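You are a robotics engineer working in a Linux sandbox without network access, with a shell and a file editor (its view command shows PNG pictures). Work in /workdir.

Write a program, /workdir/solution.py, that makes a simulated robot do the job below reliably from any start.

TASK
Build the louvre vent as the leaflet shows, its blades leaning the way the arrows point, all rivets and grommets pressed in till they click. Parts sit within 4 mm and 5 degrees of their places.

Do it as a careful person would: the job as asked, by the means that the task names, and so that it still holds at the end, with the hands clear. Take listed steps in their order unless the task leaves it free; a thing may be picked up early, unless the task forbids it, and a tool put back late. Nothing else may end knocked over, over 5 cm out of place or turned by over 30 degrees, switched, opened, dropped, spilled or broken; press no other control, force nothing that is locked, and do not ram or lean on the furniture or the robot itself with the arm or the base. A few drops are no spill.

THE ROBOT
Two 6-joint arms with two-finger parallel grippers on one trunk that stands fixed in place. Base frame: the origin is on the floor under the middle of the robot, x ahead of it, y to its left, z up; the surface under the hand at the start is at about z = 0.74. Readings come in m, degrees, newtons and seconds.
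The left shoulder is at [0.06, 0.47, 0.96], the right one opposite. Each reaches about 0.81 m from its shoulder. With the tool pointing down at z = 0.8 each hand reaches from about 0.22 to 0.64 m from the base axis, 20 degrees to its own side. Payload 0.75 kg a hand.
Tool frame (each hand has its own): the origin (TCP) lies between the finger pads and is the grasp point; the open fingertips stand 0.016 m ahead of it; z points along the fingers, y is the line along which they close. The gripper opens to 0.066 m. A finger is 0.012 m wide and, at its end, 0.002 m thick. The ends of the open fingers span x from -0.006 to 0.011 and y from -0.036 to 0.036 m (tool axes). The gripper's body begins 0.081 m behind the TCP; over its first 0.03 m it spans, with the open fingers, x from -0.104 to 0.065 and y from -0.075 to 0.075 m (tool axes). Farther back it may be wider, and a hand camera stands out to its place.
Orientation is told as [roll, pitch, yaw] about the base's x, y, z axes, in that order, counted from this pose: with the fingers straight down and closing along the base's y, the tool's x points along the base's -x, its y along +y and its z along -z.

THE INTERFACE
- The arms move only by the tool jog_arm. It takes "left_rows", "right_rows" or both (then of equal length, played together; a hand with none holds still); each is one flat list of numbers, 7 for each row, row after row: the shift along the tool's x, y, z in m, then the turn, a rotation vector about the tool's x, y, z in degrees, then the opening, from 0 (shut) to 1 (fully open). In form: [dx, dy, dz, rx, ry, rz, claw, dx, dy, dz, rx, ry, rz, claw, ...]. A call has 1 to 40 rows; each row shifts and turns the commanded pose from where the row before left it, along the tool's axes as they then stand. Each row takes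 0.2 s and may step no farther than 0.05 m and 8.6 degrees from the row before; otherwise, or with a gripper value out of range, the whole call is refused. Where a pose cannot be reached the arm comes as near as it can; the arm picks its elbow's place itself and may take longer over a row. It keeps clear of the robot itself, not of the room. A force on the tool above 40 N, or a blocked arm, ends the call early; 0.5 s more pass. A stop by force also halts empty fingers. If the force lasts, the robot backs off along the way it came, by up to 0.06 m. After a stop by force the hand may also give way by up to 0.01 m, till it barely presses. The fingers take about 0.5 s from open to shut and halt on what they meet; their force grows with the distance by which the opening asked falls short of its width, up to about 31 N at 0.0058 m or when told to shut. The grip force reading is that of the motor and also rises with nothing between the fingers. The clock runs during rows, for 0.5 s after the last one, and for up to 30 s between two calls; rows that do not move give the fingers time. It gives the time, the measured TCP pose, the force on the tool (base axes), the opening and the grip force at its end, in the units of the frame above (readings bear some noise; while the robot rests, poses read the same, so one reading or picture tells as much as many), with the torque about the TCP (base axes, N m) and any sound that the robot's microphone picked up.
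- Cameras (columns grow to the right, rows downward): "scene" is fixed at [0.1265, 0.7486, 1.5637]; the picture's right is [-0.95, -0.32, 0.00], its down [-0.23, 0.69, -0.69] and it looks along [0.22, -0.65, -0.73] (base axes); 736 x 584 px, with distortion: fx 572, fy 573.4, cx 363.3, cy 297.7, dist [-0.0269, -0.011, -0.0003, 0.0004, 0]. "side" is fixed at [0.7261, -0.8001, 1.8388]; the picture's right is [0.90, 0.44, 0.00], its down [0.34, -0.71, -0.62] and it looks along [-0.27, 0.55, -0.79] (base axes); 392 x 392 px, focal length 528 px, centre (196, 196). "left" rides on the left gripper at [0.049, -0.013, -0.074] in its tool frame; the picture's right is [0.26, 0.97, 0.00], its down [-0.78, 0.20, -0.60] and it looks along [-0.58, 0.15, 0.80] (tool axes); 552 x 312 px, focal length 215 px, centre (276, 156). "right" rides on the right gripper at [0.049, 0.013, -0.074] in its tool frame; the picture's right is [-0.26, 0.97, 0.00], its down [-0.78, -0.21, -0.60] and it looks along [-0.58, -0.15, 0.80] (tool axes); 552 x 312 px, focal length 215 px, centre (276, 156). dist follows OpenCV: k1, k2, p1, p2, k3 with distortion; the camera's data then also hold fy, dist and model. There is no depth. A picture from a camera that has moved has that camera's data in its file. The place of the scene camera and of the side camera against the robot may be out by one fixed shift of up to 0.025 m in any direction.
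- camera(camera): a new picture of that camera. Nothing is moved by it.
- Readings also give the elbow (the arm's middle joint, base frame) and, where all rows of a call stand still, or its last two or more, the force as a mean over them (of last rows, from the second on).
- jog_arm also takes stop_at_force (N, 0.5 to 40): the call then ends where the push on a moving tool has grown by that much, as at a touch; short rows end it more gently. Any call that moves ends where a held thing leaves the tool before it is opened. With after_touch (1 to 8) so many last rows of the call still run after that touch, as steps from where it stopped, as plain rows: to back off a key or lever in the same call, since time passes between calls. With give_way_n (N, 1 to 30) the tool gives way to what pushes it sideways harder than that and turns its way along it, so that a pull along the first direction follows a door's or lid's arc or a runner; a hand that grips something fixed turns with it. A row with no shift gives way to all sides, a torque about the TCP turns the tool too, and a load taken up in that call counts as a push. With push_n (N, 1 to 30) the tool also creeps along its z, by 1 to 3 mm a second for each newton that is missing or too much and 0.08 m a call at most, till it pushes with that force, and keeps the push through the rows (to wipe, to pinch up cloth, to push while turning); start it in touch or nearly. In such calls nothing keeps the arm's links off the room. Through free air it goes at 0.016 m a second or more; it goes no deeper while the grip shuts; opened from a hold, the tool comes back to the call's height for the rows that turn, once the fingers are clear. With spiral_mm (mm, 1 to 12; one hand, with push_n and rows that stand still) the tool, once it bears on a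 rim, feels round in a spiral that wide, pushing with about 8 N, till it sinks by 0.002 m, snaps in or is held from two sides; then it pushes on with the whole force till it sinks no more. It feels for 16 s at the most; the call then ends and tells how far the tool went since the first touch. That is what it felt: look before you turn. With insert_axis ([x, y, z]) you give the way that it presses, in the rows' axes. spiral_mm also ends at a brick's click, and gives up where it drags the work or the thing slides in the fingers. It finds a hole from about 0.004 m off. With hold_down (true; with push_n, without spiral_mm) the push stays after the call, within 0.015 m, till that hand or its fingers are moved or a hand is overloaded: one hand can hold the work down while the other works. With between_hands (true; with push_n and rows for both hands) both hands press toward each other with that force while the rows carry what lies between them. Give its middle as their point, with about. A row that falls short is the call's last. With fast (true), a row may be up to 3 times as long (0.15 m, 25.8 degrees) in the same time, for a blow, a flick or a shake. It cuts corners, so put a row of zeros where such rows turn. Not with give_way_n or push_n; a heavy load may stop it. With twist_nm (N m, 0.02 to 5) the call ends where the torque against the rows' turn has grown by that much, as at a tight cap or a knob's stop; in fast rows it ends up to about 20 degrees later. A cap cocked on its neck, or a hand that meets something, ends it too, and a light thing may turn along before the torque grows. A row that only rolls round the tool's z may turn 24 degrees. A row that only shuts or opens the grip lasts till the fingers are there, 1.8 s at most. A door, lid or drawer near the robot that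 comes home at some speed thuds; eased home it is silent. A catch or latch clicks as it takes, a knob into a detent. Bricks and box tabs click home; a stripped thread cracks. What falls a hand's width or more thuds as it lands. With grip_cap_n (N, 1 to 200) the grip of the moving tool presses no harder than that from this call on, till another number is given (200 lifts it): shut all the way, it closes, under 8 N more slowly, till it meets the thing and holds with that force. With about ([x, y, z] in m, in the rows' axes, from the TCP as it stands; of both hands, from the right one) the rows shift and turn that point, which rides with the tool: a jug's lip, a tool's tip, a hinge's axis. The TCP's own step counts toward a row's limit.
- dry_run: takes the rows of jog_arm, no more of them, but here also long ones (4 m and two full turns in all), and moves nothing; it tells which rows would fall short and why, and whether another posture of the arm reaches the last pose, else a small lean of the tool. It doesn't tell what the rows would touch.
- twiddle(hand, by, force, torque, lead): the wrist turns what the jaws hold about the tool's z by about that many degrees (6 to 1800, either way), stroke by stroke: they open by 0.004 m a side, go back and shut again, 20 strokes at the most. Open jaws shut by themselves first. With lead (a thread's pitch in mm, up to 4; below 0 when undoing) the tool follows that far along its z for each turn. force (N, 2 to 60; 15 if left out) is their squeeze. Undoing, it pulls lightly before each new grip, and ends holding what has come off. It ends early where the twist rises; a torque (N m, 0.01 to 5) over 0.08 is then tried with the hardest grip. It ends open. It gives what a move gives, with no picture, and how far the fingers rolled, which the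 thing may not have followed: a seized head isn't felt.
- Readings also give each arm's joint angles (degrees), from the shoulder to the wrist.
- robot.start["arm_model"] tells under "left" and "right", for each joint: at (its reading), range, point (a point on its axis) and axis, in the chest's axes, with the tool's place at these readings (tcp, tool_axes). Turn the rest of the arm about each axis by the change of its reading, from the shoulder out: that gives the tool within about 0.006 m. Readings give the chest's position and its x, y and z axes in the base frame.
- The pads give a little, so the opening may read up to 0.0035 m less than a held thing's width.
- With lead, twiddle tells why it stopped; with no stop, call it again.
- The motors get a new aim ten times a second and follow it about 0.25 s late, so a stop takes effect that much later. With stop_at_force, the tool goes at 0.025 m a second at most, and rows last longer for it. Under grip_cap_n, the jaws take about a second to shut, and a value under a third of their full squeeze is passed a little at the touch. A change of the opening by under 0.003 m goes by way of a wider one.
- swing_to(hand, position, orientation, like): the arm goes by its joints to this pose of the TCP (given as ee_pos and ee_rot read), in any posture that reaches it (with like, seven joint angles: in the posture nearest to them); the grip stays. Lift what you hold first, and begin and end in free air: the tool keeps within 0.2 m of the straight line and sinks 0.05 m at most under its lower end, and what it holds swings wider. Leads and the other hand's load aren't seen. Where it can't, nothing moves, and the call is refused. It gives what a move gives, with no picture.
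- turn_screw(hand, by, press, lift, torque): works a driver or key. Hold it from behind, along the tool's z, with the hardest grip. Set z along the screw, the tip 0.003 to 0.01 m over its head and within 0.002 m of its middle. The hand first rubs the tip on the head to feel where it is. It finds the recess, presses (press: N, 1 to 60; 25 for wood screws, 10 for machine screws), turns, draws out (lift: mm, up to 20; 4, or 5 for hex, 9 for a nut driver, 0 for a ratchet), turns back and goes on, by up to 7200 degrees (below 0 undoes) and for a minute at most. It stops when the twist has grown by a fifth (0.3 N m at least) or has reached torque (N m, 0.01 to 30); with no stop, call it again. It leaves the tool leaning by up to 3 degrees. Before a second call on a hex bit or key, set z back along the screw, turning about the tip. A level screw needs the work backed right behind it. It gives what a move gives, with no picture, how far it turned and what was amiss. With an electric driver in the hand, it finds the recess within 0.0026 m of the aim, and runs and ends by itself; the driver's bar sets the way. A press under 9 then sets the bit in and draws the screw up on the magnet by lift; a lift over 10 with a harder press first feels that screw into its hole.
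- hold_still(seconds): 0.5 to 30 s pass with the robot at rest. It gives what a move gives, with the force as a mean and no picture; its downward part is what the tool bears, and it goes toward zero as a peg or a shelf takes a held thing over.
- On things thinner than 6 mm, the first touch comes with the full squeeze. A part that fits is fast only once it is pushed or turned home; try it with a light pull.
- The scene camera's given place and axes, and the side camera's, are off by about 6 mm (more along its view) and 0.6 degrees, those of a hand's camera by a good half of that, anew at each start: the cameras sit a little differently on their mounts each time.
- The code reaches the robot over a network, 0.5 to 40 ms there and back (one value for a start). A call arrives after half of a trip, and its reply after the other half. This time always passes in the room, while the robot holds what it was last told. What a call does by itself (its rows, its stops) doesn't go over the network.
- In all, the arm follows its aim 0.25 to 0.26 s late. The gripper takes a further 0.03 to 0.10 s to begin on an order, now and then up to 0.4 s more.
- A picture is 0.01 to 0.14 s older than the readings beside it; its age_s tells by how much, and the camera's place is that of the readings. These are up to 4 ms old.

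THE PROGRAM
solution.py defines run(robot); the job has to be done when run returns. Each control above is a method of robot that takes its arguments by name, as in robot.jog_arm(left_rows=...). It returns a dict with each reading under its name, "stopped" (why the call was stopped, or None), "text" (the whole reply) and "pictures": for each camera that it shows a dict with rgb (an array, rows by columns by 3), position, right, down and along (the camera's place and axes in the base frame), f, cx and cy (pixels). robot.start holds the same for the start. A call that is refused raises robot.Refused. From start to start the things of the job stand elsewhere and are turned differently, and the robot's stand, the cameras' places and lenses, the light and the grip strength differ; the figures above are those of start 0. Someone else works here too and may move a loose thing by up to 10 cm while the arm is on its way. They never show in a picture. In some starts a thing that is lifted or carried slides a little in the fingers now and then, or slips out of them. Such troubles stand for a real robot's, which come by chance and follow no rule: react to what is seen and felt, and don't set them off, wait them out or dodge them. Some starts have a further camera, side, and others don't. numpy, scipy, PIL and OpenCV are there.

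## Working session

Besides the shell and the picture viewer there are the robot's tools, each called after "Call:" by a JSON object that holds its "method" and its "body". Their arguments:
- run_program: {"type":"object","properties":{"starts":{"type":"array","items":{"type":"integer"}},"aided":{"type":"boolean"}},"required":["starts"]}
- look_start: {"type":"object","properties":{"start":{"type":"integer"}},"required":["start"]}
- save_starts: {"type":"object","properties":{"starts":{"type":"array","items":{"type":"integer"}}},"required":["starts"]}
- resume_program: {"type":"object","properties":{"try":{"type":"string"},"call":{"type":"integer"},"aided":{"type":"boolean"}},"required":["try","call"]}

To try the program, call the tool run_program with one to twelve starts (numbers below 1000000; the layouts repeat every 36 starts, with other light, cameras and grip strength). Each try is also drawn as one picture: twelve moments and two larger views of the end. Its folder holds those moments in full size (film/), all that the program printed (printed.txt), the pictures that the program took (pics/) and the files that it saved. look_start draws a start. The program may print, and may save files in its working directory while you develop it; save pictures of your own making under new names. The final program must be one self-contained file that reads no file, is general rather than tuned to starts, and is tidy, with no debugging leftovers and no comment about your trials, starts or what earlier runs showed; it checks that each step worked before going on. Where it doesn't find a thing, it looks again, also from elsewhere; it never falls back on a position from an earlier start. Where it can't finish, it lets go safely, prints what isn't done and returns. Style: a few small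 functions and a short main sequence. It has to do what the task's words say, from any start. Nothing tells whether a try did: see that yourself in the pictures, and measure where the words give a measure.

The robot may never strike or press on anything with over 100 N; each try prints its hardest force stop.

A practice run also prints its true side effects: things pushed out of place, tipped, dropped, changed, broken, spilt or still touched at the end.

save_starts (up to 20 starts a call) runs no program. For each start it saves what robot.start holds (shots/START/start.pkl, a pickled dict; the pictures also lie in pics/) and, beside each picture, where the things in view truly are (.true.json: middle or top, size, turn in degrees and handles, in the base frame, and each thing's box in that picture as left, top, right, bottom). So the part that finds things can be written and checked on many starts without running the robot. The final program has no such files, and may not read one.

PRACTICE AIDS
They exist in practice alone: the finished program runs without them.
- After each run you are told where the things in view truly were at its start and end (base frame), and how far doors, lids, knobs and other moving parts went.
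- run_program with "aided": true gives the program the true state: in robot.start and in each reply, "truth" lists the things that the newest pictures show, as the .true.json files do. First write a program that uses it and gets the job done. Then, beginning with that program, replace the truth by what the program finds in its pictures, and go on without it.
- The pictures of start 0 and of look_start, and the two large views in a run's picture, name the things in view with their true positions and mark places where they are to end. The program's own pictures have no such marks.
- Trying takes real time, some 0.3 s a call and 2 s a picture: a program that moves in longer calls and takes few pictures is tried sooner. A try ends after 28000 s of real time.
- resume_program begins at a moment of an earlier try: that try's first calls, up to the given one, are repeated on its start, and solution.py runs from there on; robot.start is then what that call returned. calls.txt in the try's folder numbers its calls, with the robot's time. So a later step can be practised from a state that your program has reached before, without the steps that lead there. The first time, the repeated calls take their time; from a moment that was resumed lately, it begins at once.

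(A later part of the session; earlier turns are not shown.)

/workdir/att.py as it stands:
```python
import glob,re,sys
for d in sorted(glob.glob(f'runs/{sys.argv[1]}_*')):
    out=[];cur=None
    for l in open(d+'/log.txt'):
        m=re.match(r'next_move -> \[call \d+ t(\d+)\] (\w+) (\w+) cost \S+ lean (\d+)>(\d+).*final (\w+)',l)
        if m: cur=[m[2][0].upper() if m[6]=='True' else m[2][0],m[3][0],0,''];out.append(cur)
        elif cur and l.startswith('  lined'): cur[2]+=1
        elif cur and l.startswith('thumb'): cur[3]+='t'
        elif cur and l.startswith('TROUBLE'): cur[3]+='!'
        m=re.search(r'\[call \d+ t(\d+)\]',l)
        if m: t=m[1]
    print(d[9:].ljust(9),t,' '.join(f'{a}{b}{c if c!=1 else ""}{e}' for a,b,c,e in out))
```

Call:
{"method": "run_program", "body": {"starts": [178,149,173,166,170,150,152,163,176,156,147,157]}}

```text
start 178: the program ran to its end; ended at 1723 s after 1064 calls; force stops 0; side effects: none; picture: runs/019_start178/film.png
truly, at the start (base frame, m): insect screen middle [0.567, -0.415, 0.761], turned -90.0 degrees; slotted blade comb middle [0.37, -0.13, 0.775], turned 0.0 degrees; slotted blade comb middle [0.315, -0.13, 0.775], turned 0.0 degrees; louvre blade middle [0.305, -0.415, 0.775], turned -90.0 degrees; louvre blade middle [0.336, -0.415, 0.775], turned -90.0 degrees; louvre blade middle [0.367, -0.415, 0.775], turned -90.0 degrees; louvre blade middle [0.398, -0.415, 0.775], turned -90.0 degrees; louvre blade middle [0.429, -0.415, 0.775], turned -90.0 degrees; louvre blade middle [0.46, -0.415, 0.775], turned -90.0 degrees; face frame middle [0.536, 0.167, 0.77], turned -93.0 degrees; push rivet middle [0.302, 0.343, 0.747], turned 180.0 degrees; rubber grommet middle [0.32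, 0.225, 0.768], turned -90.0 degrees; push rivet middle [0.417, 0.305, 0.751], turned -63.0 degrees; rubber grommet middle [0.32, 0.17, 0.768], turned -90.0 degrees; push rivet middle [0.319, 0.004, 0.763], turned 54.0 degrees; rubber grommet middle [0.32, 0.115, 0.768], turned -90.0 degrees
truly, at the end (base frame, m): insect screen middle [0.53, -0.132, 0.771], turned -91.0 degrees; slotted blade comb middle [0.528, -0.219, 0.789], turned -91.0 degrees; slotted blade comb middle [0.529, -0.047, 0.789], turned -91.0 degrees; louvre blade middle [0.537, -0.134, 0.804], turned 89.0 degrees; louvre blade middle [0.561, -0.134, 0.804], turned -91.0 degrees; louvre blade middle [0.585, -0.135, 0.804], turned -91.0 degrees; louvre blade middle [0.465, -0.133, 0.804], turned -91.0 degrees; louvre blade middle [0.489, -0.131, 0.804], turned -91.0 degrees; louvre blade middle [0.513, -0.133, 0.804], turned -91.0 degrees; face frame middle [0.528, -0.133, 0.823], turned -91.0 degrees; push rivet middle [0.436, -0.069, 0.816], turned -150.0 degrees; rubber grommet middle [0.476, -0.01, 0.764], turned -92.0 degrees; push rivet middle [0.622, -0.196, 0.816], turned -125.0 degrees; rubber grommet middle [0.586, -0.012, 0.764], turned -33.0 degrees; push rivet middle [0.624, -0.072, 0.816], turned 60.0 degrees; rubber grommet middle [0.472, -0.254, 0.764], turned -132.0 degrees
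the rivet is not seen over its place; that was attempt 1
the rivet is not seen over its place; that was attempt 2
calls 1064 pics 361 sim 1723.0 cpu 173

start 149: the program ran to its end; ended at 1875 s after 1399 calls; force stops 0; side effects: none; picture: runs/019_start149/film.png
truly, at the start (base frame, m): insect screen middle [0.617, -0.315, 0.761], turned -90.0 degrees; slotted blade comb middle [0.42, -0.03, 0.775], turned 0.0 degrees; slotted blade comb middle [0.365, -0.03, 0.775], turned 0.0 degrees; louvre blade middle [0.355, -0.315, 0.775], turned -90.0 degrees; louvre blade middle [0.386, -0.315, 0.775], turned -90.0 degrees; louvre blade middle [0.417, -0.315, 0.775], turned -90.0 degrees; louvre blade middle [0.448, -0.315, 0.775], turned -90.0 degrees; louvre blade middle [0.479, -0.315, 0.775], turned -90.0 degrees; louvre blade middle [0.51, -0.315, 0.775], turned -90.0 degrees; face frame middle [0.585, 0.255, 0.77], turned -90.0 degrees; push rivet middle [0.324, 0.344, 0.751], turned 156.0 degrees; rubber grommet middle [0.37, 0.325, 0.768], turned -90.0 degrees; push rivet middle [0.414, 0.11, 0.763], turned -121.0 degrees; rubber grommet middle [0.37, 0.27, 0.768], turned -90.0 degrees; push rivet middle [0.337, 0.161, 0.763], turned 140.0 degrees; rubber grommet middle [0.37, 0.215, 0.768], turned -90.0 degrees
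truly, at the end (base frame, m): insect screen middle [0.575, -0.03, 0.771], turned -90.0 degrees; slotted blade comb middle [0.575, -0.115, 0.789], turned -90.0 degrees; slotted blade comb middle [0.575, 0.055, 0.789], turned -90.0 degrees; louvre blade middle [0.584, -0.032, 0.804], turned -90.0 degrees; louvre blade middle [0.608, -0.03, 0.804], turned -90.0 degrees; louvre blade middle [0.632, -0.031, 0.804], turned -90.0 degrees; louvre blade middle [0.512, -0.031, 0.804], turned -90.0 degrees; louvre blade middle [0.536, -0.031, 0.804], turned -90.0 degrees; louvre blade middle [0.56, -0.032, 0.804], turned -90.0 degrees; face frame middle [0.574, -0.031, 0.823], turned -90.0 degrees; push rivet middle [0.669, 0.032, 0.816], turned -98.0 degrees; rubber grommet middle [0.52, 0.092, 0.764], turned -58.0 degrees; push rivet middle [0.481, -0.092, 0.816], turned -165.0 degrees; rubber grommet middle [0.63, 0.092, 0.764], turned -44.0 degrees; push rivet middle [0.669, -0.092, 0.816], turned 92.0 degrees; rubber grommet middle [0.519, -0.152, 0.764], turned -62.0 degrees
the frame does not go in; that was attempt 1
the right arm was stopped; that was attempt 1
calls 1399 pics 483 sim 1875.2 cpu 124

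start 173: the program ran to its end; ended at 1340 s after 922 calls; force stops 0; side effects: none; picture: runs/019_start173/film.png
truly, at the start (base frame, m): insect screen middle [0.617, -0.315, 0.761], turned -90.0 degrees; slotted blade comb middle [0.42, -0.03, 0.775], turned 0.0 degrees; slotted blade comb middle [0.365, -0.03, 0.775], turned 0.0 degrees; louvre blade middle [0.355, -0.315, 0.775], turned -90.0 degrees; louvre blade middle [0.386, -0.315, 0.775], turned -90.0 degrees; louvre blade middle [0.417, -0.315, 0.775], turned -90.0 degrees; louvre blade middle [0.448, -0.315, 0.775], turned -90.0 degrees; louvre blade middle [0.479, -0.315, 0.775], turned -90.0 degrees; louvre blade middle [0.51, -0.315, 0.775], turned -90.0 degrees; face frame middle [0.57, 0.315, 0.77], turned -173.0 degrees; push rivet middle [0.331, 0.197, 0.763], turned -143.0 degrees; rubber grommet middle [0.37, 0.325, 0.768], turned -90.0 degrees; push rivet middle [0.332, 0.257, 0.763], turned 46.0 degrees; rubber grommet middle [0.37, 0.27, 0.768], turned -90.0 degrees; push rivet middle [0.448, 0.113, 0.763], turned 5.0 degrees; rubber grommet middle [0.37, 0.215, 0.768], turned -90.0 degrees
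truly, at the end (base frame, m): insect screen middle [0.581, -0.029, 0.771], turned -90.0 degrees; slotted blade comb middle [0.582, -0.115, 0.789], turned -89.0 degrees; slotted blade comb middle [0.58, 0.057, 0.789], turned -89.0 degrees; louvre blade middle [0.59, -0.03, 0.804], turned -89.0 degrees; louvre blade middle [0.614, -0.029, 0.804], turned -89.0 degrees; louvre blade middle [0.638, -0.029, 0.804], turned -89.0 degrees; louvre blade middle [0.518, -0.031, 0.804], turned -89.0 degrees; louvre blade middle [0.542, -0.03, 0.804], turned -89.0 degrees; louvre blade middle [0.566, -0.031, 0.804], turned -89.0 degrees; face frame middle [0.581, -0.03, 0.823], turned -89.0 degrees; push rivet middle [0.489, -0.093, 0.816], turned -97.0 degrees; rubber grommet middle [0.525, 0.092, 0.764], turned -63.0 degrees; push rivet middle [0.677, -0.09, 0.816], turned -11.0 degrees; rubber grommet middle [0.635, 0.093, 0.764], turned -74.0 degrees; push rivet middle [0.487, 0.031, 0.816], turned 82.0 degrees; rubber grommet middle [0.529, -0.152, 0.764], turned -60.0 degrees
calls 922 pics 327 sim 1339.8 cpu 82

start 166: the program ran to its end; ended at 1340 s after 910 calls; force stops 0; side effects: none; picture: runs/019_start166/film.png
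truly, at the start (base frame, m): insect screen middle [0.562, -0.196, 0.761], turned -85.0 degrees; slotted blade comb middle [0.37, 0.07, 0.775], turned 0.0 degrees; slotted blade comb middle [0.315, 0.07, 0.775], turned 0.0 degrees; louvre blade middle [0.305, -0.215, 0.775], turned -90.0 degrees; louvre blade middle [0.336, -0.215, 0.775], turned -90.0 degrees; louvre blade middle [0.367, -0.215, 0.775], turned -90.0 degrees; louvre blade middle [0.398, -0.215, 0.775], turned -90.0 degrees; louvre blade middle [0.429, -0.215, 0.775], turned -90.0 degrees; louvre blade middle [0.46, -0.215, 0.775], turned -90.0 degrees; face frame middle [0.533, 0.439, 0.77], turned 29.0 degrees; push rivet middle [0.288, 0.476, 0.751], turned -90.0 degrees; rubber grommet middle [0.32, 0.425, 0.768], turned -90.0 degrees; push rivet middle [0.461, 0.236, 0.763], turned 102.0 degrees; rubber grommet middle [0.32, 0.37, 0.768], turned -90.0 degrees; push rivet middle [0.57, 0.266, 0.763], turned -172.0 degrees; rubber grommet middle [0.32, 0.315, 0.768], turned -90.0 degrees
truly, at the end (base frame, m): insect screen middle [0.531, 0.079, 0.771], turned -90.0 degrees; slotted blade comb middle [0.531, -0.007, 0.789], turned -90.0 degrees; slotted blade comb middle [0.532, 0.164, 0.789], turned -90.0 degrees; louvre blade middle [0.54, 0.08, 0.804], turned -90.0 degrees; louvre blade middle [0.564, 0.077, 0.804], turned -90.0 degrees; louvre blade middle [0.588, 0.078, 0.804], turned -90.0 degrees; louvre blade middle [0.468, 0.079, 0.804], turned -90.0 degrees; louvre blade middle [0.492, 0.077, 0.804], turned -90.0 degrees; louvre blade middle [0.516, 0.078, 0.804], turned -90.0 degrees; face frame middle [0.53, 0.078, 0.823], turned -90.0 degrees; push rivet middle [0.437, 0.017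, 0.816], turned -87.0 degrees; rubber grommet middle [0.477, 0.201, 0.764], turned 90.0 degrees; push rivet middle [0.625, 0.016, 0.816], turned 147.0 degrees; rubber grommet middle [0.587, 0.2, 0.764], turned -60.0 degrees; push rivet middle [0.626, 0.14, 0.816], turned 69.0 degrees; rubber grommet middle [0.476, -0.043, 0.764], turned -46.0 degrees
calls 910 pics 331 sim 1340.2 cpu 87

start 170: the program ran to its end; ended at 1529 s after 987 calls; force stops 0; side effects: none; picture: runs/019_start170/film.png
truly, at the start (base frame, m): insect screen middle [0.667, -0.315, 0.761], turned -90.0 degrees; slotted blade comb middle [0.47, -0.03, 0.775], turned 0.0 degrees; slotted blade comb middle [0.415, -0.03, 0.775], turned 0.0 degrees; louvre blade middle [0.405, -0.315, 0.775], turned -90.0 degrees; louvre blade middle [0.436, -0.315, 0.775], turned -90.0 degrees; louvre blade middle [0.467, -0.315, 0.775], turned -90.0 degrees; louvre blade middle [0.498, -0.315, 0.775], turned -90.0 degrees; louvre blade middle [0.529, -0.315, 0.775], turned -90.0 degrees; louvre blade middle [0.56, -0.315, 0.775], turned -90.0 degrees; face frame middle [0.64, 0.273, 0.77], turned 11.0 degrees; push rivet middle [0.459, 0.467, 0.748], turned -142.0 degrees; rubber grommet middle [0.42, 0.325, 0.768], turned -90.0 degrees; push rivet middle [0.375, 0.035, 0.751], turned -131.0 degrees; rubber grommet middle [0.42, 0.27, 0.768], turned -90.0 degrees; push rivet middle [0.497, 0.407, 0.751], turned -120.0 degrees; rubber grommet middle [0.42, 0.215, 0.768], turned -90.0 degrees
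truly, at the end (base frame, m): insect screen middle [0.62, -0.031, 0.771], turned -88.0 degrees; slotted blade comb middle [0.622, -0.118, 0.789], turned -88.0 degrees; slotted blade comb middle [0.617, 0.055, 0.789], turned -88.0 degrees; louvre blade middle [0.628, -0.032, 0.804], turned -88.0 degrees; louvre blade middle [0.652, -0.031, 0.804], turned -88.0 degrees; louvre blade middle [0.676, -0.031, 0.804], turned -88.0 degrees; louvre blade middle [0.556, -0.034, 0.804], turned -88.0 degrees; louvre blade middle [0.58, -0.033, 0.804], turned -88.0 degrees; louvre blade middle [0.604, -0.033, 0.804], turned -88.0 degrees; face frame middle [0.62, -0.032, 0.823], turned -88.0 degrees; push rivet middle [0.713, 0.033, 0.816], turned -43.0 degrees; rubber grommet middle [0.563, 0.089, 0.764], turned -58.0 degrees; push rivet middle [0.528, -0.096, 0.816], turned -89.0 degrees; rubber grommet middle [0.672, 0.092, 0.764], turned -47.0 degrees; push rivet middle [0.525, 0.028, 0.816], turned -48.0 degrees; rubber grommet middle [0.569, -0.155, 0.764], turned -56.0 degrees
the left arm was stopped; that was attempt 1
calls 987 pics 325 sim 1528.6 cpu 104

start 150: the program ran to its end; ended at 1697 s after 1110 calls; force stops 0; side effects: none; picture: runs/019_start150/film.png
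truly, at the start (base frame, m): insect screen middle [0.667, -0.315, 0.761], turned -90.0 degrees; slotted blade comb middle [0.47, -0.03, 0.775], turned 0.0 degrees; slotted blade comb middle [0.415, -0.03, 0.775], turned 0.0 degrees; louvre blade middle [0.405, -0.315, 0.775], turned -90.0 degrees; louvre blade middle [0.436, -0.315, 0.775], turned -90.0 degrees; louvre blade middle [0.467, -0.315, 0.775], turned -90.0 degrees; louvre blade middle [0.498, -0.315, 0.775], turned -90.0 degrees; louvre blade middle [0.529, -0.315, 0.775], turned -90.0 degrees; louvre blade middle [0.56, -0.315, 0.775], turned -90.0 degrees; face frame middle [0.639, 0.33, 0.77], turned 8.0 degrees; push rivet middle [0.515, 0.149, 0.763], turned -61.0 degrees; rubber grommet middle [0.42, 0.325, 0.768], turned -90.0 degrees; push rivet middle [0.387, 0.024, 0.763], turned 179.0 degrees; rubber grommet middle [0.42, 0.27, 0.768], turned -90.0 degrees; push rivet middle [0.4, 0.386, 0.751], turned 99.0 degrees; rubber grommet middle [0.42, 0.215, 0.768], turned -90.0 degrees
truly, at the end (base frame, m): insect screen middle [0.618, -0.03, 0.771], turned -90.0 degrees; slotted blade comb middle [0.618, -0.117, 0.789], turned -90.0 degrees; slotted blade comb middle [0.617, 0.054, 0.789], turned -90.0 degrees; louvre blade middle [0.626, -0.031, 0.804], turned -90.0 degrees; louvre blade middle [0.65, -0.032, 0.804], turned -90.0 degrees; louvre blade middle [0.674, -0.031, 0.804], turned -90.0 degrees; louvre blade middle [0.554, -0.032, 0.804], turned -90.0 degrees; louvre blade middle [0.578, -0.03, 0.804], turned -90.0 degrees; louvre blade middle [0.602, -0.032, 0.804], turned -90.0 degrees; face frame middle [0.617, -0.031, 0.823], turned -90.0 degrees; push rivet middle [0.712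, 0.031, 0.816], turned -124.0 degrees; rubber grommet middle [0.563, 0.091, 0.764], turned 155.0 degrees; push rivet middle [0.713, -0.093, 0.816], turned 119.0 degrees; rubber grommet middle [0.673, 0.091, 0.764], turned -48.0 degrees; push rivet middle [0.525, -0.093, 0.816], turned 43.0 degrees; rubber grommet middle [0.564, -0.153, 0.764], turned -62.0 degrees
the left arm was stopped; that was attempt 1
the grommet is not where it was; that was attempt 1
the grommet is not seen over its place; that was attempt 2
the right arm was stopped; that was attempt 1
the right arm was stopped; that was attempt 2
the left arm was stopped; that was attempt 3
calls 1110 pics 351 sim 1696.9 cpu 93

start 152: the program ran to its end; ended at 1465 s after 1085 calls; force stops 0; side effects: none; picture: runs/019_start152/film.png
truly, at the start (base frame, m): insect screen middle [0.617, -0.415, 0.761], turned -90.0 degrees; slotted blade comb middle [0.42, -0.13, 0.775], turned 0.0 degrees; slotted blade comb middle [0.365, -0.13, 0.775], turned 0.0 degrees; louvre blade middle [0.355, -0.415, 0.775], turned -90.0 degrees; louvre blade middle [0.386, -0.415, 0.775], turned -90.0 degrees; louvre blade middle [0.417, -0.415, 0.775], turned -90.0 degrees; louvre blade middle [0.448, -0.415, 0.775], turned -90.0 degrees; louvre blade middle [0.479, -0.415, 0.775], turned -90.0 degrees; louvre blade middle [0.51, -0.415, 0.775], turned -90.0 degrees; face frame middle [0.585, 0.155, 0.77], turned -90.0 degrees; push rivet middle [0.389, 0.274, 0.751], turned -18.0 degrees; rubber grommet middle [0.37, 0.225, 0.768], turned -90.0 degrees; push rivet middle [0.447, 0.313, 0.751], turned 141.0 degrees; rubber grommet middle [0.37, 0.17, 0.768], turned -90.0 degrees; push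 rivet middle [0.453, 0.251, 0.763], turned 159.0 degrees; rubber grommet middle [0.37, 0.115, 0.768], turned -90.0 degrees
truly, at the end (base frame, m): insect screen middle [0.577, -0.13, 0.771], turned -90.0 degrees; slotted blade comb middle [0.576, -0.215, 0.789], turned -90.0 degrees; slotted blade comb middle [0.576, -0.044, 0.789], turned -90.0 degrees; louvre blade middle [0.585, -0.13, 0.804], turned -90.0 degrees; louvre blade middle [0.609, -0.13, 0.804], turned -90.0 degrees; louvre blade middle [0.633, -0.129, 0.804], turned -90.0 degrees; louvre blade middle [0.513, -0.131, 0.804], turned -90.0 degrees; louvre blade middle [0.537, -0.13, 0.804], turned -90.0 degrees; louvre blade middle [0.561, -0.13, 0.804], turned -90.0 degrees; face frame middle [0.576, -0.129, 0.823], turned -90.0 degrees; push rivet middle [0.483, -0.192, 0.816], turned -69.0 degrees; rubber grommet middle [0.522, -0.008, 0.764], turned -88.0 degrees; push rivet middle [0.671, -0.068, 0.816], turned 126.0 degrees; rubber grommet middle [0.632, -0.008, 0.764], turned -29.0 degrees; push rivet middle [0.483, -0.068, 0.816], turned 68.0 degrees; rubber grommet middle [0.522, -0.252, 0.764], turned -112.0 degrees
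calls 1085 pics 366 sim 1464.8 cpu 88

start 163: the program ran to its end; ended at 1444 s after 1034 calls; force stops 0; side effects: none; picture: runs/019_start163/film.png
truly, at the start (base frame, m): insect screen middle [0.617, -0.415, 0.761], turned -90.0 degrees; slotted blade comb middle [0.42, -0.13, 0.775], turned 0.0 degrees; slotted blade comb middle [0.365, -0.13, 0.775], turned 0.0 degrees; louvre blade middle [0.355, -0.415, 0.775], turned -90.0 degrees; louvre blade middle [0.386, -0.415, 0.775], turned -90.0 degrees; louvre blade middle [0.417, -0.415, 0.775], turned -90.0 degrees; louvre blade middle [0.448, -0.415, 0.775], turned -90.0 degrees; louvre blade middle [0.479, -0.415, 0.775], turned -90.0 degrees; louvre blade middle [0.51, -0.415, 0.775], turned -90.0 degrees; face frame middle [0.58, 0.252, 0.77], turned 112.0 degrees; push rivet middle [0.36, -0.008, 0.763], turned -56.0 degrees; rubber grommet middle [0.37, 0.225, 0.768], turned -90.0 degrees; push rivet middle [0.61, 0.079, 0.763], turned -91.0 degrees; rubber grommet middle [0.37, 0.17, 0.768], turned -90.0 degrees; push rivet middle [0.647, 0.085, 0.763], turned -145.0 degrees; rubber grommet middle [0.37, 0.115, 0.768], turned -90.0 degrees
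truly, at the end (base frame, m): insect screen middle [0.572, -0.13, 0.771], turned -89.0 degrees; slotted blade comb middle [0.572, -0.217, 0.789], turned -89.0 degrees; slotted blade comb middle [0.57, -0.046, 0.789], turned -89.0 degrees; louvre blade middle [0.58, -0.132, 0.804], turned -89.0 degrees; louvre blade middle [0.604, -0.132, 0.804], turned -89.0 degrees; louvre blade middle [0.628, -0.13, 0.804], turned -89.0 degrees; louvre blade middle [0.508, -0.131, 0.804], turned -89.0 degrees; louvre blade middle [0.532, -0.133, 0.804], turned -89.0 degrees; louvre blade middle [0.556, -0.132, 0.804], turned -89.0 degrees; face frame middle [0.571, -0.13, 0.823], turned -89.0 degrees; push rivet middle [0.665, -0.067, 0.816], turned -21.0 degrees; rubber grommet middle [0.515, -0.009, 0.764], turned -47.0 degrees; push rivet middle [0.667, -0.191, 0.816], turned -105.0 degrees; rubber grommet middle [0.625, -0.008, 0.764], turned -18.0 degrees; rubber grommet middle [0.519, -0.253, 0.764], turned -104.0 degrees; push rivet middle [0.477, -0.07, 0.816], turned 140.0 degrees
the right arm was stopped; that was attempt 1
calls 1034 pics 382 sim 1443.6 cpu 96

start 176: the program ran to its end; ended at 1360 s after 932 calls; force stops 0; side effects: none; picture: runs/019_start176/film.png
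truly, at the start (base frame, m): insect screen middle [0.617, -0.365, 0.761], turned -90.0 degrees; slotted blade comb middle [0.42, -0.08, 0.775], turned 0.0 degrees; slotted blade comb middle [0.365, -0.08, 0.775], turned 0.0 degrees; louvre blade middle [0.355, -0.365, 0.775], turned -90.0 degrees; louvre blade middle [0.386, -0.365, 0.775], turned -90.0 degrees; louvre blade middle [0.417, -0.365, 0.775], turned -90.0 degrees; louvre blade middle [0.448, -0.365, 0.775], turned -90.0 degrees; louvre blade middle [0.479, -0.365, 0.775], turned -90.0 degrees; louvre blade middle [0.51, -0.365, 0.775], turned -90.0 degrees; face frame middle [0.585, 0.205, 0.77], turned -90.0 degrees; push rivet middle [0.63, 0.084, 0.763], turned 38.0 degrees; rubber grommet middle [0.37, 0.275, 0.768], turned -90.0 degrees; push rivet middle [0.454, 0.361, 0.751], turned 160.0 degrees; rubber grommet middle [0.37, 0.22, 0.768], turned -90.0 degrees; push rivet middle [0.533, 0.327, 0.751], turned 100.0 degrees; rubber grommet middle [0.37, 0.165, 0.768], turned -90.0 degrees
truly, at the end (base frame, m): insect screen middle [0.575, -0.074, 0.771], turned -89.0 degrees; slotted blade comb middle [0.576, -0.16, 0.789], turned -89.0 degrees; slotted blade comb middle [0.572, 0.011, 0.789], turned -89.0 degrees; louvre blade middle [0.583, -0.076, 0.804], turned -89.0 degrees; louvre blade middle [0.607, -0.076, 0.804], turned -89.0 degrees; louvre blade middle [0.631, -0.074, 0.804], turned -89.0 degrees; louvre blade middle [0.511, -0.078, 0.804], turned -89.0 degrees; louvre blade middle [0.535, -0.076, 0.804], turned -89.0 degrees; louvre blade middle [0.559, -0.077, 0.804], turned -89.0 degrees; face frame middle [0.573, -0.074, 0.823], turned -89.0 degrees; push rivet middle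 [0.482, -0.139, 0.816], turned 41.0 degrees; rubber grommet middle [0.516, 0.045, 0.764], turned -59.0 degrees; push rivet middle [0.666, -0.011, 0.816], turned 71.0 degrees; rubber grommet middle [0.626, 0.048, 0.764], turned -43.0 degrees; push rivet middle [0.67, -0.135, 0.816], turned 54.0 degrees; push rivet middle [0.478, -0.015, 0.816], turned 6.0 degrees
calls 932 pics 315 sim 1360.4 cpu 80

start 156: the program ran to its end; ended at 1545 s after 990 calls; force stops 0; side effects: none; picture: runs/019_start156/film.png
truly, at the start (base frame, m): insect screen middle [0.617, -0.265, 0.761], turned -90.0 degrees; slotted blade comb middle [0.42, 0.02, 0.775], turned 0.0 degrees; slotted blade comb middle [0.365, 0.02, 0.775], turned 0.0 degrees; louvre blade middle [0.355, -0.265, 0.775], turned -90.0 degrees; louvre blade middle [0.386, -0.265, 0.775], turned -90.0 degrees; louvre blade middle [0.417, -0.265, 0.775], turned -90.0 degrees; louvre blade middle [0.448, -0.265, 0.775], turned -90.0 degrees; louvre blade middle [0.479, -0.265, 0.775], turned -90.0 degrees; louvre blade middle [0.51, -0.265, 0.775], turned -90.0 degrees; face frame middle [0.574, 0.275, 0.77], turned 88.0 degrees; push rivet middle [0.387, 0.41, 0.763], turned -178.0 degrees; rubber grommet middle [0.37, 0.375, 0.768], turned -90.0 degrees; push rivet middle [0.388, 0.142, 0.763], turned -141.0 degrees; rubber grommet middle [0.37, 0.32, 0.768], turned -90.0 degrees; push rivet middle [0.335, 0.309, 0.763], turned 167.0 degrees; rubber grommet middle [0.37, 0.265, 0.768], turned -90.0 degrees
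truly, at the end (base frame, m): insect screen middle [0.578, 0.018, 0.771], turned -90.0 degrees; slotted blade comb middle [0.579, -0.066, 0.789], turned -90.0 degrees; slotted blade comb middle [0.578, 0.106, 0.789], turned -90.0 degrees; louvre blade middle [0.587, 0.019, 0.804], turned -90.0 degrees; louvre blade middle [0.611, 0.02, 0.804], turned -90.0 degrees; louvre blade middle [0.635, 0.019, 0.804], turned -90.0 degrees; louvre blade middle [0.515, 0.019, 0.804], turned -90.0 degrees; louvre blade middle [0.539, 0.018, 0.804], turned -90.0 degrees; louvre blade middle [0.563, 0.019, 0.804], turned -90.0 degrees; face frame middle [0.578, 0.019, 0.823], turned -90.0 degrees; push rivet middle [0.673, -0.042, 0.816], turned 136.0 degrees; rubber grommet middle [0.523, 0.141, 0.764], turned -47.0 degrees; push rivet middle [0.485, -0.043, 0.816], turned 160.0 degrees; rubber grommet middle [0.633, 0.142, 0.764], turned -46.0 degrees; push rivet middle [0.484, 0.081, 0.816], turned 44.0 degrees; rubber grommet middle [0.524, -0.103, 0.764], turned 30.0 degrees
the grommet is not where it was; that was attempt 1
calls 990 pics 332 sim 1544.9 cpu 91

start 147: the program ran to its end; ended at 1404 s after 942 calls; force stops 0; side effects: none; picture: runs/019_start147/film.png
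truly, at the start (base frame, m): insect screen middle [0.567, -0.215, 0.761], turned -90.0 degrees; slotted blade comb middle [0.37, 0.07, 0.775], turned 0.0 degrees; slotted blade comb middle [0.315, 0.07, 0.775], turned 0.0 degrees; louvre blade middle [0.305, -0.215, 0.775], turned -90.0 degrees; louvre blade middle [0.336, -0.215, 0.775], turned -90.0 degrees; louvre blade middle [0.367, -0.215, 0.775], turned -90.0 degrees; louvre blade middle [0.398, -0.215, 0.775], turned -90.0 degrees; louvre blade middle [0.429, -0.215, 0.775], turned -90.0 degrees; louvre blade middle [0.46, -0.215, 0.775], turned -90.0 degrees; face frame middle [0.535, 0.355, 0.77], turned -90.0 degrees; push rivet middle [0.298, 0.198, 0.763], turned 118.0 degrees; rubber grommet middle [0.32, 0.425, 0.768], turned -90.0 degrees; push rivet middle [0.307, 0.458, 0.763], turned 154.0 degrees; rubber grommet middle [0.32, 0.37, 0.768], turned -90.0 degrees; push rivet middle [0.413, 0.358, 0.759], turned 88.0 degrees; rubber grommet middle [0.32, 0.315, 0.768], turned -90.0 degrees
truly, at the end (base frame, m): insect screen middle [0.522, 0.069, 0.771], turned -89.0 degrees; slotted blade comb middle [0.524, -0.015, 0.789], turned -89.0 degrees; slotted blade comb middle [0.522, 0.156, 0.789], turned -89.0 degrees; louvre blade middle [0.532, 0.069, 0.804], turned -89.0 degrees; louvre blade middle [0.556, 0.07, 0.804], turned -89.0 degrees; louvre blade middle [0.58, 0.07, 0.804], turned -89.0 degrees; louvre blade middle [0.46, 0.069, 0.804], turned -89.0 degrees; louvre blade middle [0.484, 0.07, 0.804], turned -89.0 degrees; louvre blade middle [0.508, 0.069, 0.804], turned -89.0 degrees; face frame middle [0.522, 0.071, 0.823], turned -89.0 degrees; push rivet middle [0.43, 0.007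, 0.816], turned 166.0 degrees; rubber grommet middle [0.467, 0.191, 0.764], turned -15.0 degrees; push rivet middle [0.429, 0.131, 0.816], turned -130.0 degrees; rubber grommet middle [0.577, 0.193, 0.764], turned -48.0 degrees; push rivet middle [0.617, 0.133, 0.816], turned -71.0 degrees; rubber grommet middle [0.47, -0.053, 0.764], turned -29.0 degrees
calls 942 pics 331 sim 1404.3 cpu 122

start 157: the program ran to its end; ended at 1474 s after 1015 calls; force stops 0; side effects: none; picture: runs/019_start157/film.png
truly, at the start (base frame, m): insect screen middle [0.567, -0.315, 0.761], turned -90.0 degrees; slotted blade comb middle [0.37, -0.03, 0.775], turned 0.0 degrees; slotted blade comb middle [0.315, -0.03, 0.775], turned 0.0 degrees; louvre blade middle [0.305, -0.315, 0.775], turned -90.0 degrees; louvre blade middle [0.336, -0.315, 0.775], turned -90.0 degrees; louvre blade middle [0.367, -0.315, 0.775], turned -90.0 degrees; louvre blade middle [0.398, -0.315, 0.775], turned -90.0 degrees; louvre blade middle [0.429, -0.315, 0.775], turned -90.0 degrees; louvre blade middle [0.46, -0.315, 0.775], turned -90.0 degrees; face frame middle [0.551, 0.304, 0.769], turned -90.0 degrees; push rivet middle [0.498, 0.181, 0.763], turned 93.0 degrees; rubber grommet middle [0.32, 0.325, 0.768], turned -90.0 degrees; push rivet middle [0.443, 0.133, 0.763], turned 94.0 degrees; rubber grommet middle [0.32, 0.27, 0.768], turned -90.0 degrees; push rivet middle [0.354, 0.435, 0.747], turned 2.0 degrees; rubber grommet middle [0.32, 0.215, 0.768], turned -90.0 degrees
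truly, at the end (base frame, m): insect screen middle [0.524, -0.027, 0.771], turned -92.0 degrees; slotted blade comb middle [0.522, -0.114, 0.789], turned -92.0 degrees; slotted blade comb middle [0.528, 0.058, 0.789], turned -92.0 degrees; louvre blade middle [0.533, -0.028, 0.804], turned -92.0 degrees; louvre blade middle [0.557, -0.028, 0.804], turned -92.0 degrees; louvre blade middle [0.581, -0.028, 0.804], turned -92.0 degrees; louvre blade middle [0.461, -0.024, 0.804], turned -92.0 degrees; louvre blade middle [0.485, -0.025, 0.804], turned -92.0 degrees; louvre blade middle [0.509, -0.029, 0.804], turned -92.0 degrees; face frame middle [0.524, -0.029, 0.823], turned -92.0 degrees; push rivet middle [0.62, 0.031, 0.816], turned 29.0 degrees; rubber grommet middle [0.473, 0.096, 0.764], turned -77.0 degrees; push rivet middle [0.616, -0.093, 0.816], turned 46.0 degrees; rubber grommet middle [0.583, 0.092, 0.764], turned -77.0 degrees; push rivet middle [0.432, 0.037, 0.816], turned -84.0 degrees; rubber grommet middle [0.465, -0.148, 0.764], turned -107.0 degrees
calls 1015 pics 346 sim 1473.5 cpu 121
```

```bash
cd /workdir; python3 att.py 019; for r in runs/019_start*; do echo $r snaps $(grep -o "heard:.*" $r/log.txt | grep -o -e snap -e click | wc -l) pops $(grep -o "heard:.*" $r/log.txt | grep -o pop | wc -l) other $(grep -o "heard:.*" $r/log.txt | grep -v -e snap -e pop | sort | uniq -c | tr '\n' ' '); grep -B1 "TROUBLE.*stopped" $r/log.txt | sed 's/  */ /g' | cut -c1-200; done
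```

```text
start147  1398 Rl0 Rl Rl0 Rl rl0 rl Rl5 Rl0 Rl2 gl Gr gl Gr Gl Glt sr Sl Cr Cl Br Br Br Br Br Br Fl Rl Rl Rl Rl
start149  1869 Rl0 Rl Rl0 Rl Rl0 Rl Rl0 Rl Gr gl Grt Gl Gl Sr Cr Cl Br Brt Br Br3 Brt Br Fl15! Fl Rr Rl Rl Rl!
start150  1690 Rl0 Rl Rl0 Rl Rl0 Rl Rl0 Rl Grt gl Gr Gl0! Gl2 Gl0! Gl2! Gl2 Sr Cr Cl Br Br Br Br Br Br Fl Rr Rl Rl2 Rl!!!
start152  1460 Rl0 Rl Rl0 Rl Rl0 Rl Rl0 Rl Gr Grt Gl Gl Sr Cr Cr Br Br Br Br Br Br fl Fl4 Rr5 Rr8 Rr6 Rl
start156  1538 Rl0 Rl Rl0 Rl Rl0 Rl Rl0 Rl2 gl Gr gl Gr0! Gr Gl Gl sr Sl Cr Cl Br Br Br Br Brt Br Fl Rlt Rl Rl Rl
start157  1468 rl0 rl4 Rl Rl0 Rl Rl0 Rl Rl0 Rl Gr gl Gr Gl Glt Sr Cr Cl Br Br Br Br Br Br Fl Rr2 Rl4 Rl5 Rl4
start163  1439 Rl0 Rl Rl0 Rl2 Rl0 Rl2 Rl0 Rl Gr Gr Gl2 Gl Sr Cr Cr Br Br Br Br Br Br fl Fr6 Rr Rr Rr3 Rl!
start166  1335 Rl0 Rl Rl0 Rl Rl0 Rl Rl0 Rl gl Gr gl Gr Gl Gl sr Sl Cr Cl Br Br Br Br Br2 Br Fl Rl Rl Rl Rl
start170  1522 Rl0 Rl Rl0 Rl Rl0 Rl rl0 rl Rl Grt gl Gr Gl Gl Sr Cr Cl Br Br Br Br Br Br Fl Rr3 Rl Rl Rl!
start173  1334 Rl0 Rl Rl0 Rl Rl0 Rl Rl0 Rl Gr gl Gr Gl Gl Sr2 Cr Cl Br Br Br Br Br Br Fl Rr Rl Rl Rl
start176  1355 Rl0 Rl Rl0 Rl Rl0 Rl2 Rl0 Rl2 Gr Grt Gl Gl Sr Cr Cr Br Brt Br Br Br Br Fl Rr Rl Rl Rl
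start178  1717 Rl0 Rl Rl0 Rl Rl0 Rl rr0 rr0! rr Rl! Rr2 Gr Grt Gl Gl Sr Cr Cr Br Br Br Br2 Brt Br Fl Rr Rr2 Rr Rl
runs/019_start147 snaps 8 pops 0 other
runs/019_start149 snaps 9 pops 1 other
 ! call 1374 t1815.0 stopped in row 2 (right hand): the held thing left the tool; the commanded pose is now the measured one stopped in row 2 (right hand): the held thing left the tool; the commanded 
TROUBLE [call 1374 t1815] pull the right arm was stopped
runs/019_start150 snaps 9 pops 1 other
 ! call 289 t495.0 stopped in row 6 (left hand): the held thing left the tool; the commanded pose is now the measured one stopped in row 6 (left hand): the held thing left the tool; the commanded pose
TROUBLE [call 289 t495] pick the left arm was stopped
--
 ! call 1044 t1563.8 stopped in row 3 (right hand): the held thing left the tool; the commanded pose is now the measured one stopped in row 3 (right hand): the held thing left the tool; the commanded 
TROUBLE [call 1044 t1564] pull the right arm was stopped
--
 ! call 1066 t1613.8 stopped in row 3 (right hand): the held thing left the tool; the commanded pose is now the measured one stopped in row 3 (right hand): the held thing left the tool; the commanded 
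TROUBLE [call 1066 t1614] pull the right arm was stopped
--
 ! call 1085 t1652.4 stopped in row 3 (left hand): the held thing left the tool; the commanded pose is now the measured one stopped in row 3 (left hand): the held thing left the tool; the commanded po
TROUBLE [call 1085 t1652] pull the left arm was stopped
runs/019_start152 snaps 9 pops 1 other
runs/019_start156 snaps 8 pops 0 other
runs/019_start157 snaps 8 pops 0 other
runs/019_start163 snaps 8 pops 0 other
 ! call 1011 t1403.9 stopped in row 3 (right hand): the held thing left the tool; the commanded pose is now the measured one stopped in row 3 (right hand): the held thing left the tool; the commanded 
TROUBLE [call 1011 t1404] pull the right arm was stopped
runs/019_start166 snaps 8 pops 0 other
runs/019_start170 snaps 9 pops 1 other
 ! call 941 t1448.1 stopped in row 3 (left hand): the held thing left the tool; the commanded pose is now the measured one stopped in row 3 (left hand): the held thing left the tool; the commanded pos
TROUBLE [call 941 t1448] pull the left arm was stopped
runs/019_start173 snaps 8 pops 0 other
runs/019_start176 snaps 9 pops 1 other
runs/019_start178 snaps 8 pops 0 other
```

```bash
cd /workdir && ls && wc -l src/*.py && cat build.py
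```

```text
P.pkl
arm0.py
att.py
ba0.pkl
ba0.py
ba1.py
blk.sh
body.py
build.py
cams34.pkl
cl.py
crop.py
debug.py
dev.py
dims.py
drift.py
dv.py
e1.py
e2.py
e3.py
e4.py
ed.py
fake.py
fing.py
fr.py
fr2.py
fr3.py
fr4.py
fr5.py
geo.py
jq.py
kin.py
lg.sh
loc6.pkl
model0.py
mont.py
offl.py
pics
replay.py
runs
sh.py
shots
show.py
snapid.py
solution.py
src
start0
summ.py
t.py
t1.py
t10.py
t11.py
t12.py
t13.py
t14.py
t15.py
t16.py
t17.py
t18.py
t19.py
t2.py
t20.py
t21.py
t22.py
t23.py
t24.py
t25.py
t26.py
t27.py
t28.py
t29.py
t3.py
t30.py
t31.py
t32.py
t33.py
t34.py
t35.py
t36.py
t37.py
t38.py
t39.py
t4.py
t5.py
t6.py
t7.py
t8.py
t9.py
tmp
tr.py
truth.py
v34
zm.py
zoom.py
   77 src/a_geom.py
  172 src/c_match.py
   86 src/d_kin.py
  135 src/e_shapes.py
  169 src/f_belief.py
  171 src/g_arm.py
  125 src/h_cell.py
  174 src/i_find.py
  392 src/j_hold.py
  114 src/k_main.py
 1615 total
import glob,sys
core=''.join(open(f).read() for f in sorted(glob.glob('/workdir/src/*.py')))
if __name__=='__main__':
    s=core
    if len(sys.argv)>1: s+=open('/workdir/debug.py').read()+(open(sys.argv[1]).read() if sys.argv[1]!='dev' else '')+'\nrun = guarded(run)\n'
    compile(s,'solution.py','exec');open('/workdir/solution.py','w').write(s);print(len(s.split('\n')),'lines')
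```

```bash
cd /workdir && cat src/k_main.py
```

```text
# ---------------------------------------------------------------- the job

WORKING_DISTANCE = 0.463
CORNERS = ((1, -1), (-1, -1), (1, 1), (-1, 1))


def survey(cell):
    for arm in cell.arms:
        calibrate(arm)
    find_housing(cell, cell.table)
    orient(cell, cell.housing, (0, 118, FOOT))
    for arm in cell.arms:
        arm.travel(raised(cell.board.pose() @ hand_pose((-0.15, arm.side * 0.12, 0), -arm.side * 10, 15), 150))
        arm.look()
    insist(cell, find, cell.frame)


def gather_rivets(cell, effort):
    """Stands the loose rivets that take less than this effort in the plate's holes, where they ride safely with the board."""
    insist(cell, seek, *cell.rivets)
    for rivet in cell.rivets:
        seats = free(cell, rivet, holes(cell))
        stowed = any(np.linalg.norm((seat.pose() - rivet.pose())[:3, 3]) < 3 * MM for seat in seats)
        if not stowed and not rivet.lost() and next_move(cell, rivet, seats).cost < effort:
            insist(cell, bring, rivet, seats)


def bring_kit_near(cell):
    """The housing's far side is out of reach, so the board is drawn towards the robot. A rivet behind it needs room for the hand."""
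    def draw_to(distance):
        insist(cell, slide_board, lambda: shift(min(distance - cell.table.pose()[0, 3], 0)) @ cell.table.pose(), 9)

    gather_rivets(cell, 60)
    behind = any(rivet.carrier is cell.table and rivet.place.value[0, 3] > 0.1 and not rivet.lost() for rivet in cell.rivets)
    draw_to(WORKING_DISTANCE - 0.02 * behind)
    gather_rivets(cell, NEVER)
    draw_to(WORKING_DISTANCE)


def tilted(*steps):
    """Steps from shifts along x, y and z in mm and tilts about x and y in degrees."""
    return [at(x, y, z) @ spin(X, roll) @ spin(Y, pitch) for x, y, z, roll, pitch in steps]


def fit_grommets(cell):
    for grommet, (x, y) in zip(cell.grommets, CORNERS):
        insist(cell, bring, grommet, [Seat(cell.housing, at(x * 55, y * 122, FOOT), straight(9, 1), "snaps")])


def fit_screen(cell):
    """The screen goes in by a corner. Its near edge is laid against a wall and then against the ribs, and the far edge follows."""
    steps = tilted((3, 2.5, 71, 3, -8), (3, 2.5, 62.5, 3, -8), (3, -2, 62.5, 3, -8), (3, -2, 56, 0, -8), (3, 0, 48, 0, -8),
                   (-2.5, 0, 48, 0, -8), (-2.5, 0, 36, 0, -8), (-2, 0, 24, 0, -8), (0, 0, 10, 0, 0), (0, 0, 1, 0, 0))
    insist(cell, bring, cell.screen, [Seat(cell.housing, at(0, 0, FOOT), steps, "watched")])


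def fit_combs(cell):
    """A comb goes in clear of its wall, is laid against it and slides down behind the ribs."""
    for comb, side in zip(cell.combs, (-1, 1)):
        steps = [at(0, -side * inward, out) for out, inward in ((51.5, 2.5), (43, 2.5), (42, -0.5), (34, -0.5), (27, 0), (21.5, 0))]
        insist(cell, bring, comb, [Seat(cell.housing, at(0, side * 86, FOOT + 4.5) @ spin(Z, -90), steps, "watched")])
        cell.landmarks.append(comb)


def fit_blades(cell):
    """A blade's right end is led into its slot and laid against the wall. The left end follows, and then both slide down."""
    def ends_at(right, left, y):
        (x, z), (aside, up) = np.add(right, left) / 2, np.subtract(left, right) / 172 / DEG
        return at(x, y, z) @ spin(X, up) @ spin(Z, -aside)

    slant, high, over, mouth, inside = spin(Y, -SLOT_LEAN), (-19.4, 42), (-19.4, 33.5), (-19.2, 25), (-15.4, 20.5)
    steps = [ends_at(*step) for step in ((over, high, 3), (mouth, over, 3), (inside, over, 3), (inside, over, -1.5), (inside, mouth, -1.5))]
    steps += straight(25, 19, 13, way=slant[:3, 2])
    for blade, slot in zip(cell.blades, (2, 1, 0, 5, 4, 3)):
        right, left = [comb.place.value[:3, 3] for comb in cell.combs]
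        between = pose((left + right) * [0.5, 0, 0.5]) @ spin(Z, heading(left - right) - 90)
        insist(cell, bring, blade, [Seat(cell.housing, between @ at(-49 + 23.95 * slot, 0, 19.2) @ slant, steps, "watched")])


def fit_frame(cell):
    """The frame's skirt is hooked over one corner of the housing and drawn against both walls there, and then the frame is levelled."""
    steps = tilted((-2.5, -2.5, 23, 2.5, -3), (-2.5, -2.5, 13.8, 2.5, -3), (-2.5, 2, 13.8, 2.5, -3), (-2.5, 2, 8.5, 0, -3),
                   (2, 0.7, 8.5, 0, -3), (1.8, 0.3, 5, 0, 0), (0, 0, 4.5, 0, 0), (0, 0, 3, 0, 0))
    insist(cell, bring, cell.frame, [Seat(cell.housing, at(0, 0, FRAME_TOP - 12), steps, "watched")])
    cell.landmarks[2:] = [cell.frame]


def fit_rivets(cell):
    for rivet, (x, y) in zip(sorted(cell.rivets, key=lambda rivet: rivet.pose()[1, 3]), CORNERS):
        insist(cell, bring, rivet, [Seat(cell.frame, at(x * 93.7, y * 61.7, 12), straight(15, 7.5, 4.5), "snaps")])


def clear_away(cell):
    """Lets go of everything, returns the board to its place and draws the hands back."""
    clear_hands(cell)
    insist(cell, slide_board, cell.table.pose, 8)
    for arm in cell.arms:
        arm.park()


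STEPS = [survey, bring_kit_near, fit_grommets, fit_screen, fit_combs, fit_blades, fit_frame, fit_rivets]


def run(robot):
    cell = Cell(robot)
    for steps in (STEPS, [clear_away]):
        for done, step in enumerate(steps):
            try:
                step(cell)
            except Trouble as trouble:
                print(f"Not done, because {trouble}:", ", ".join(left.__name__.replace("_", " ") for left in steps[done:]))
                break
```

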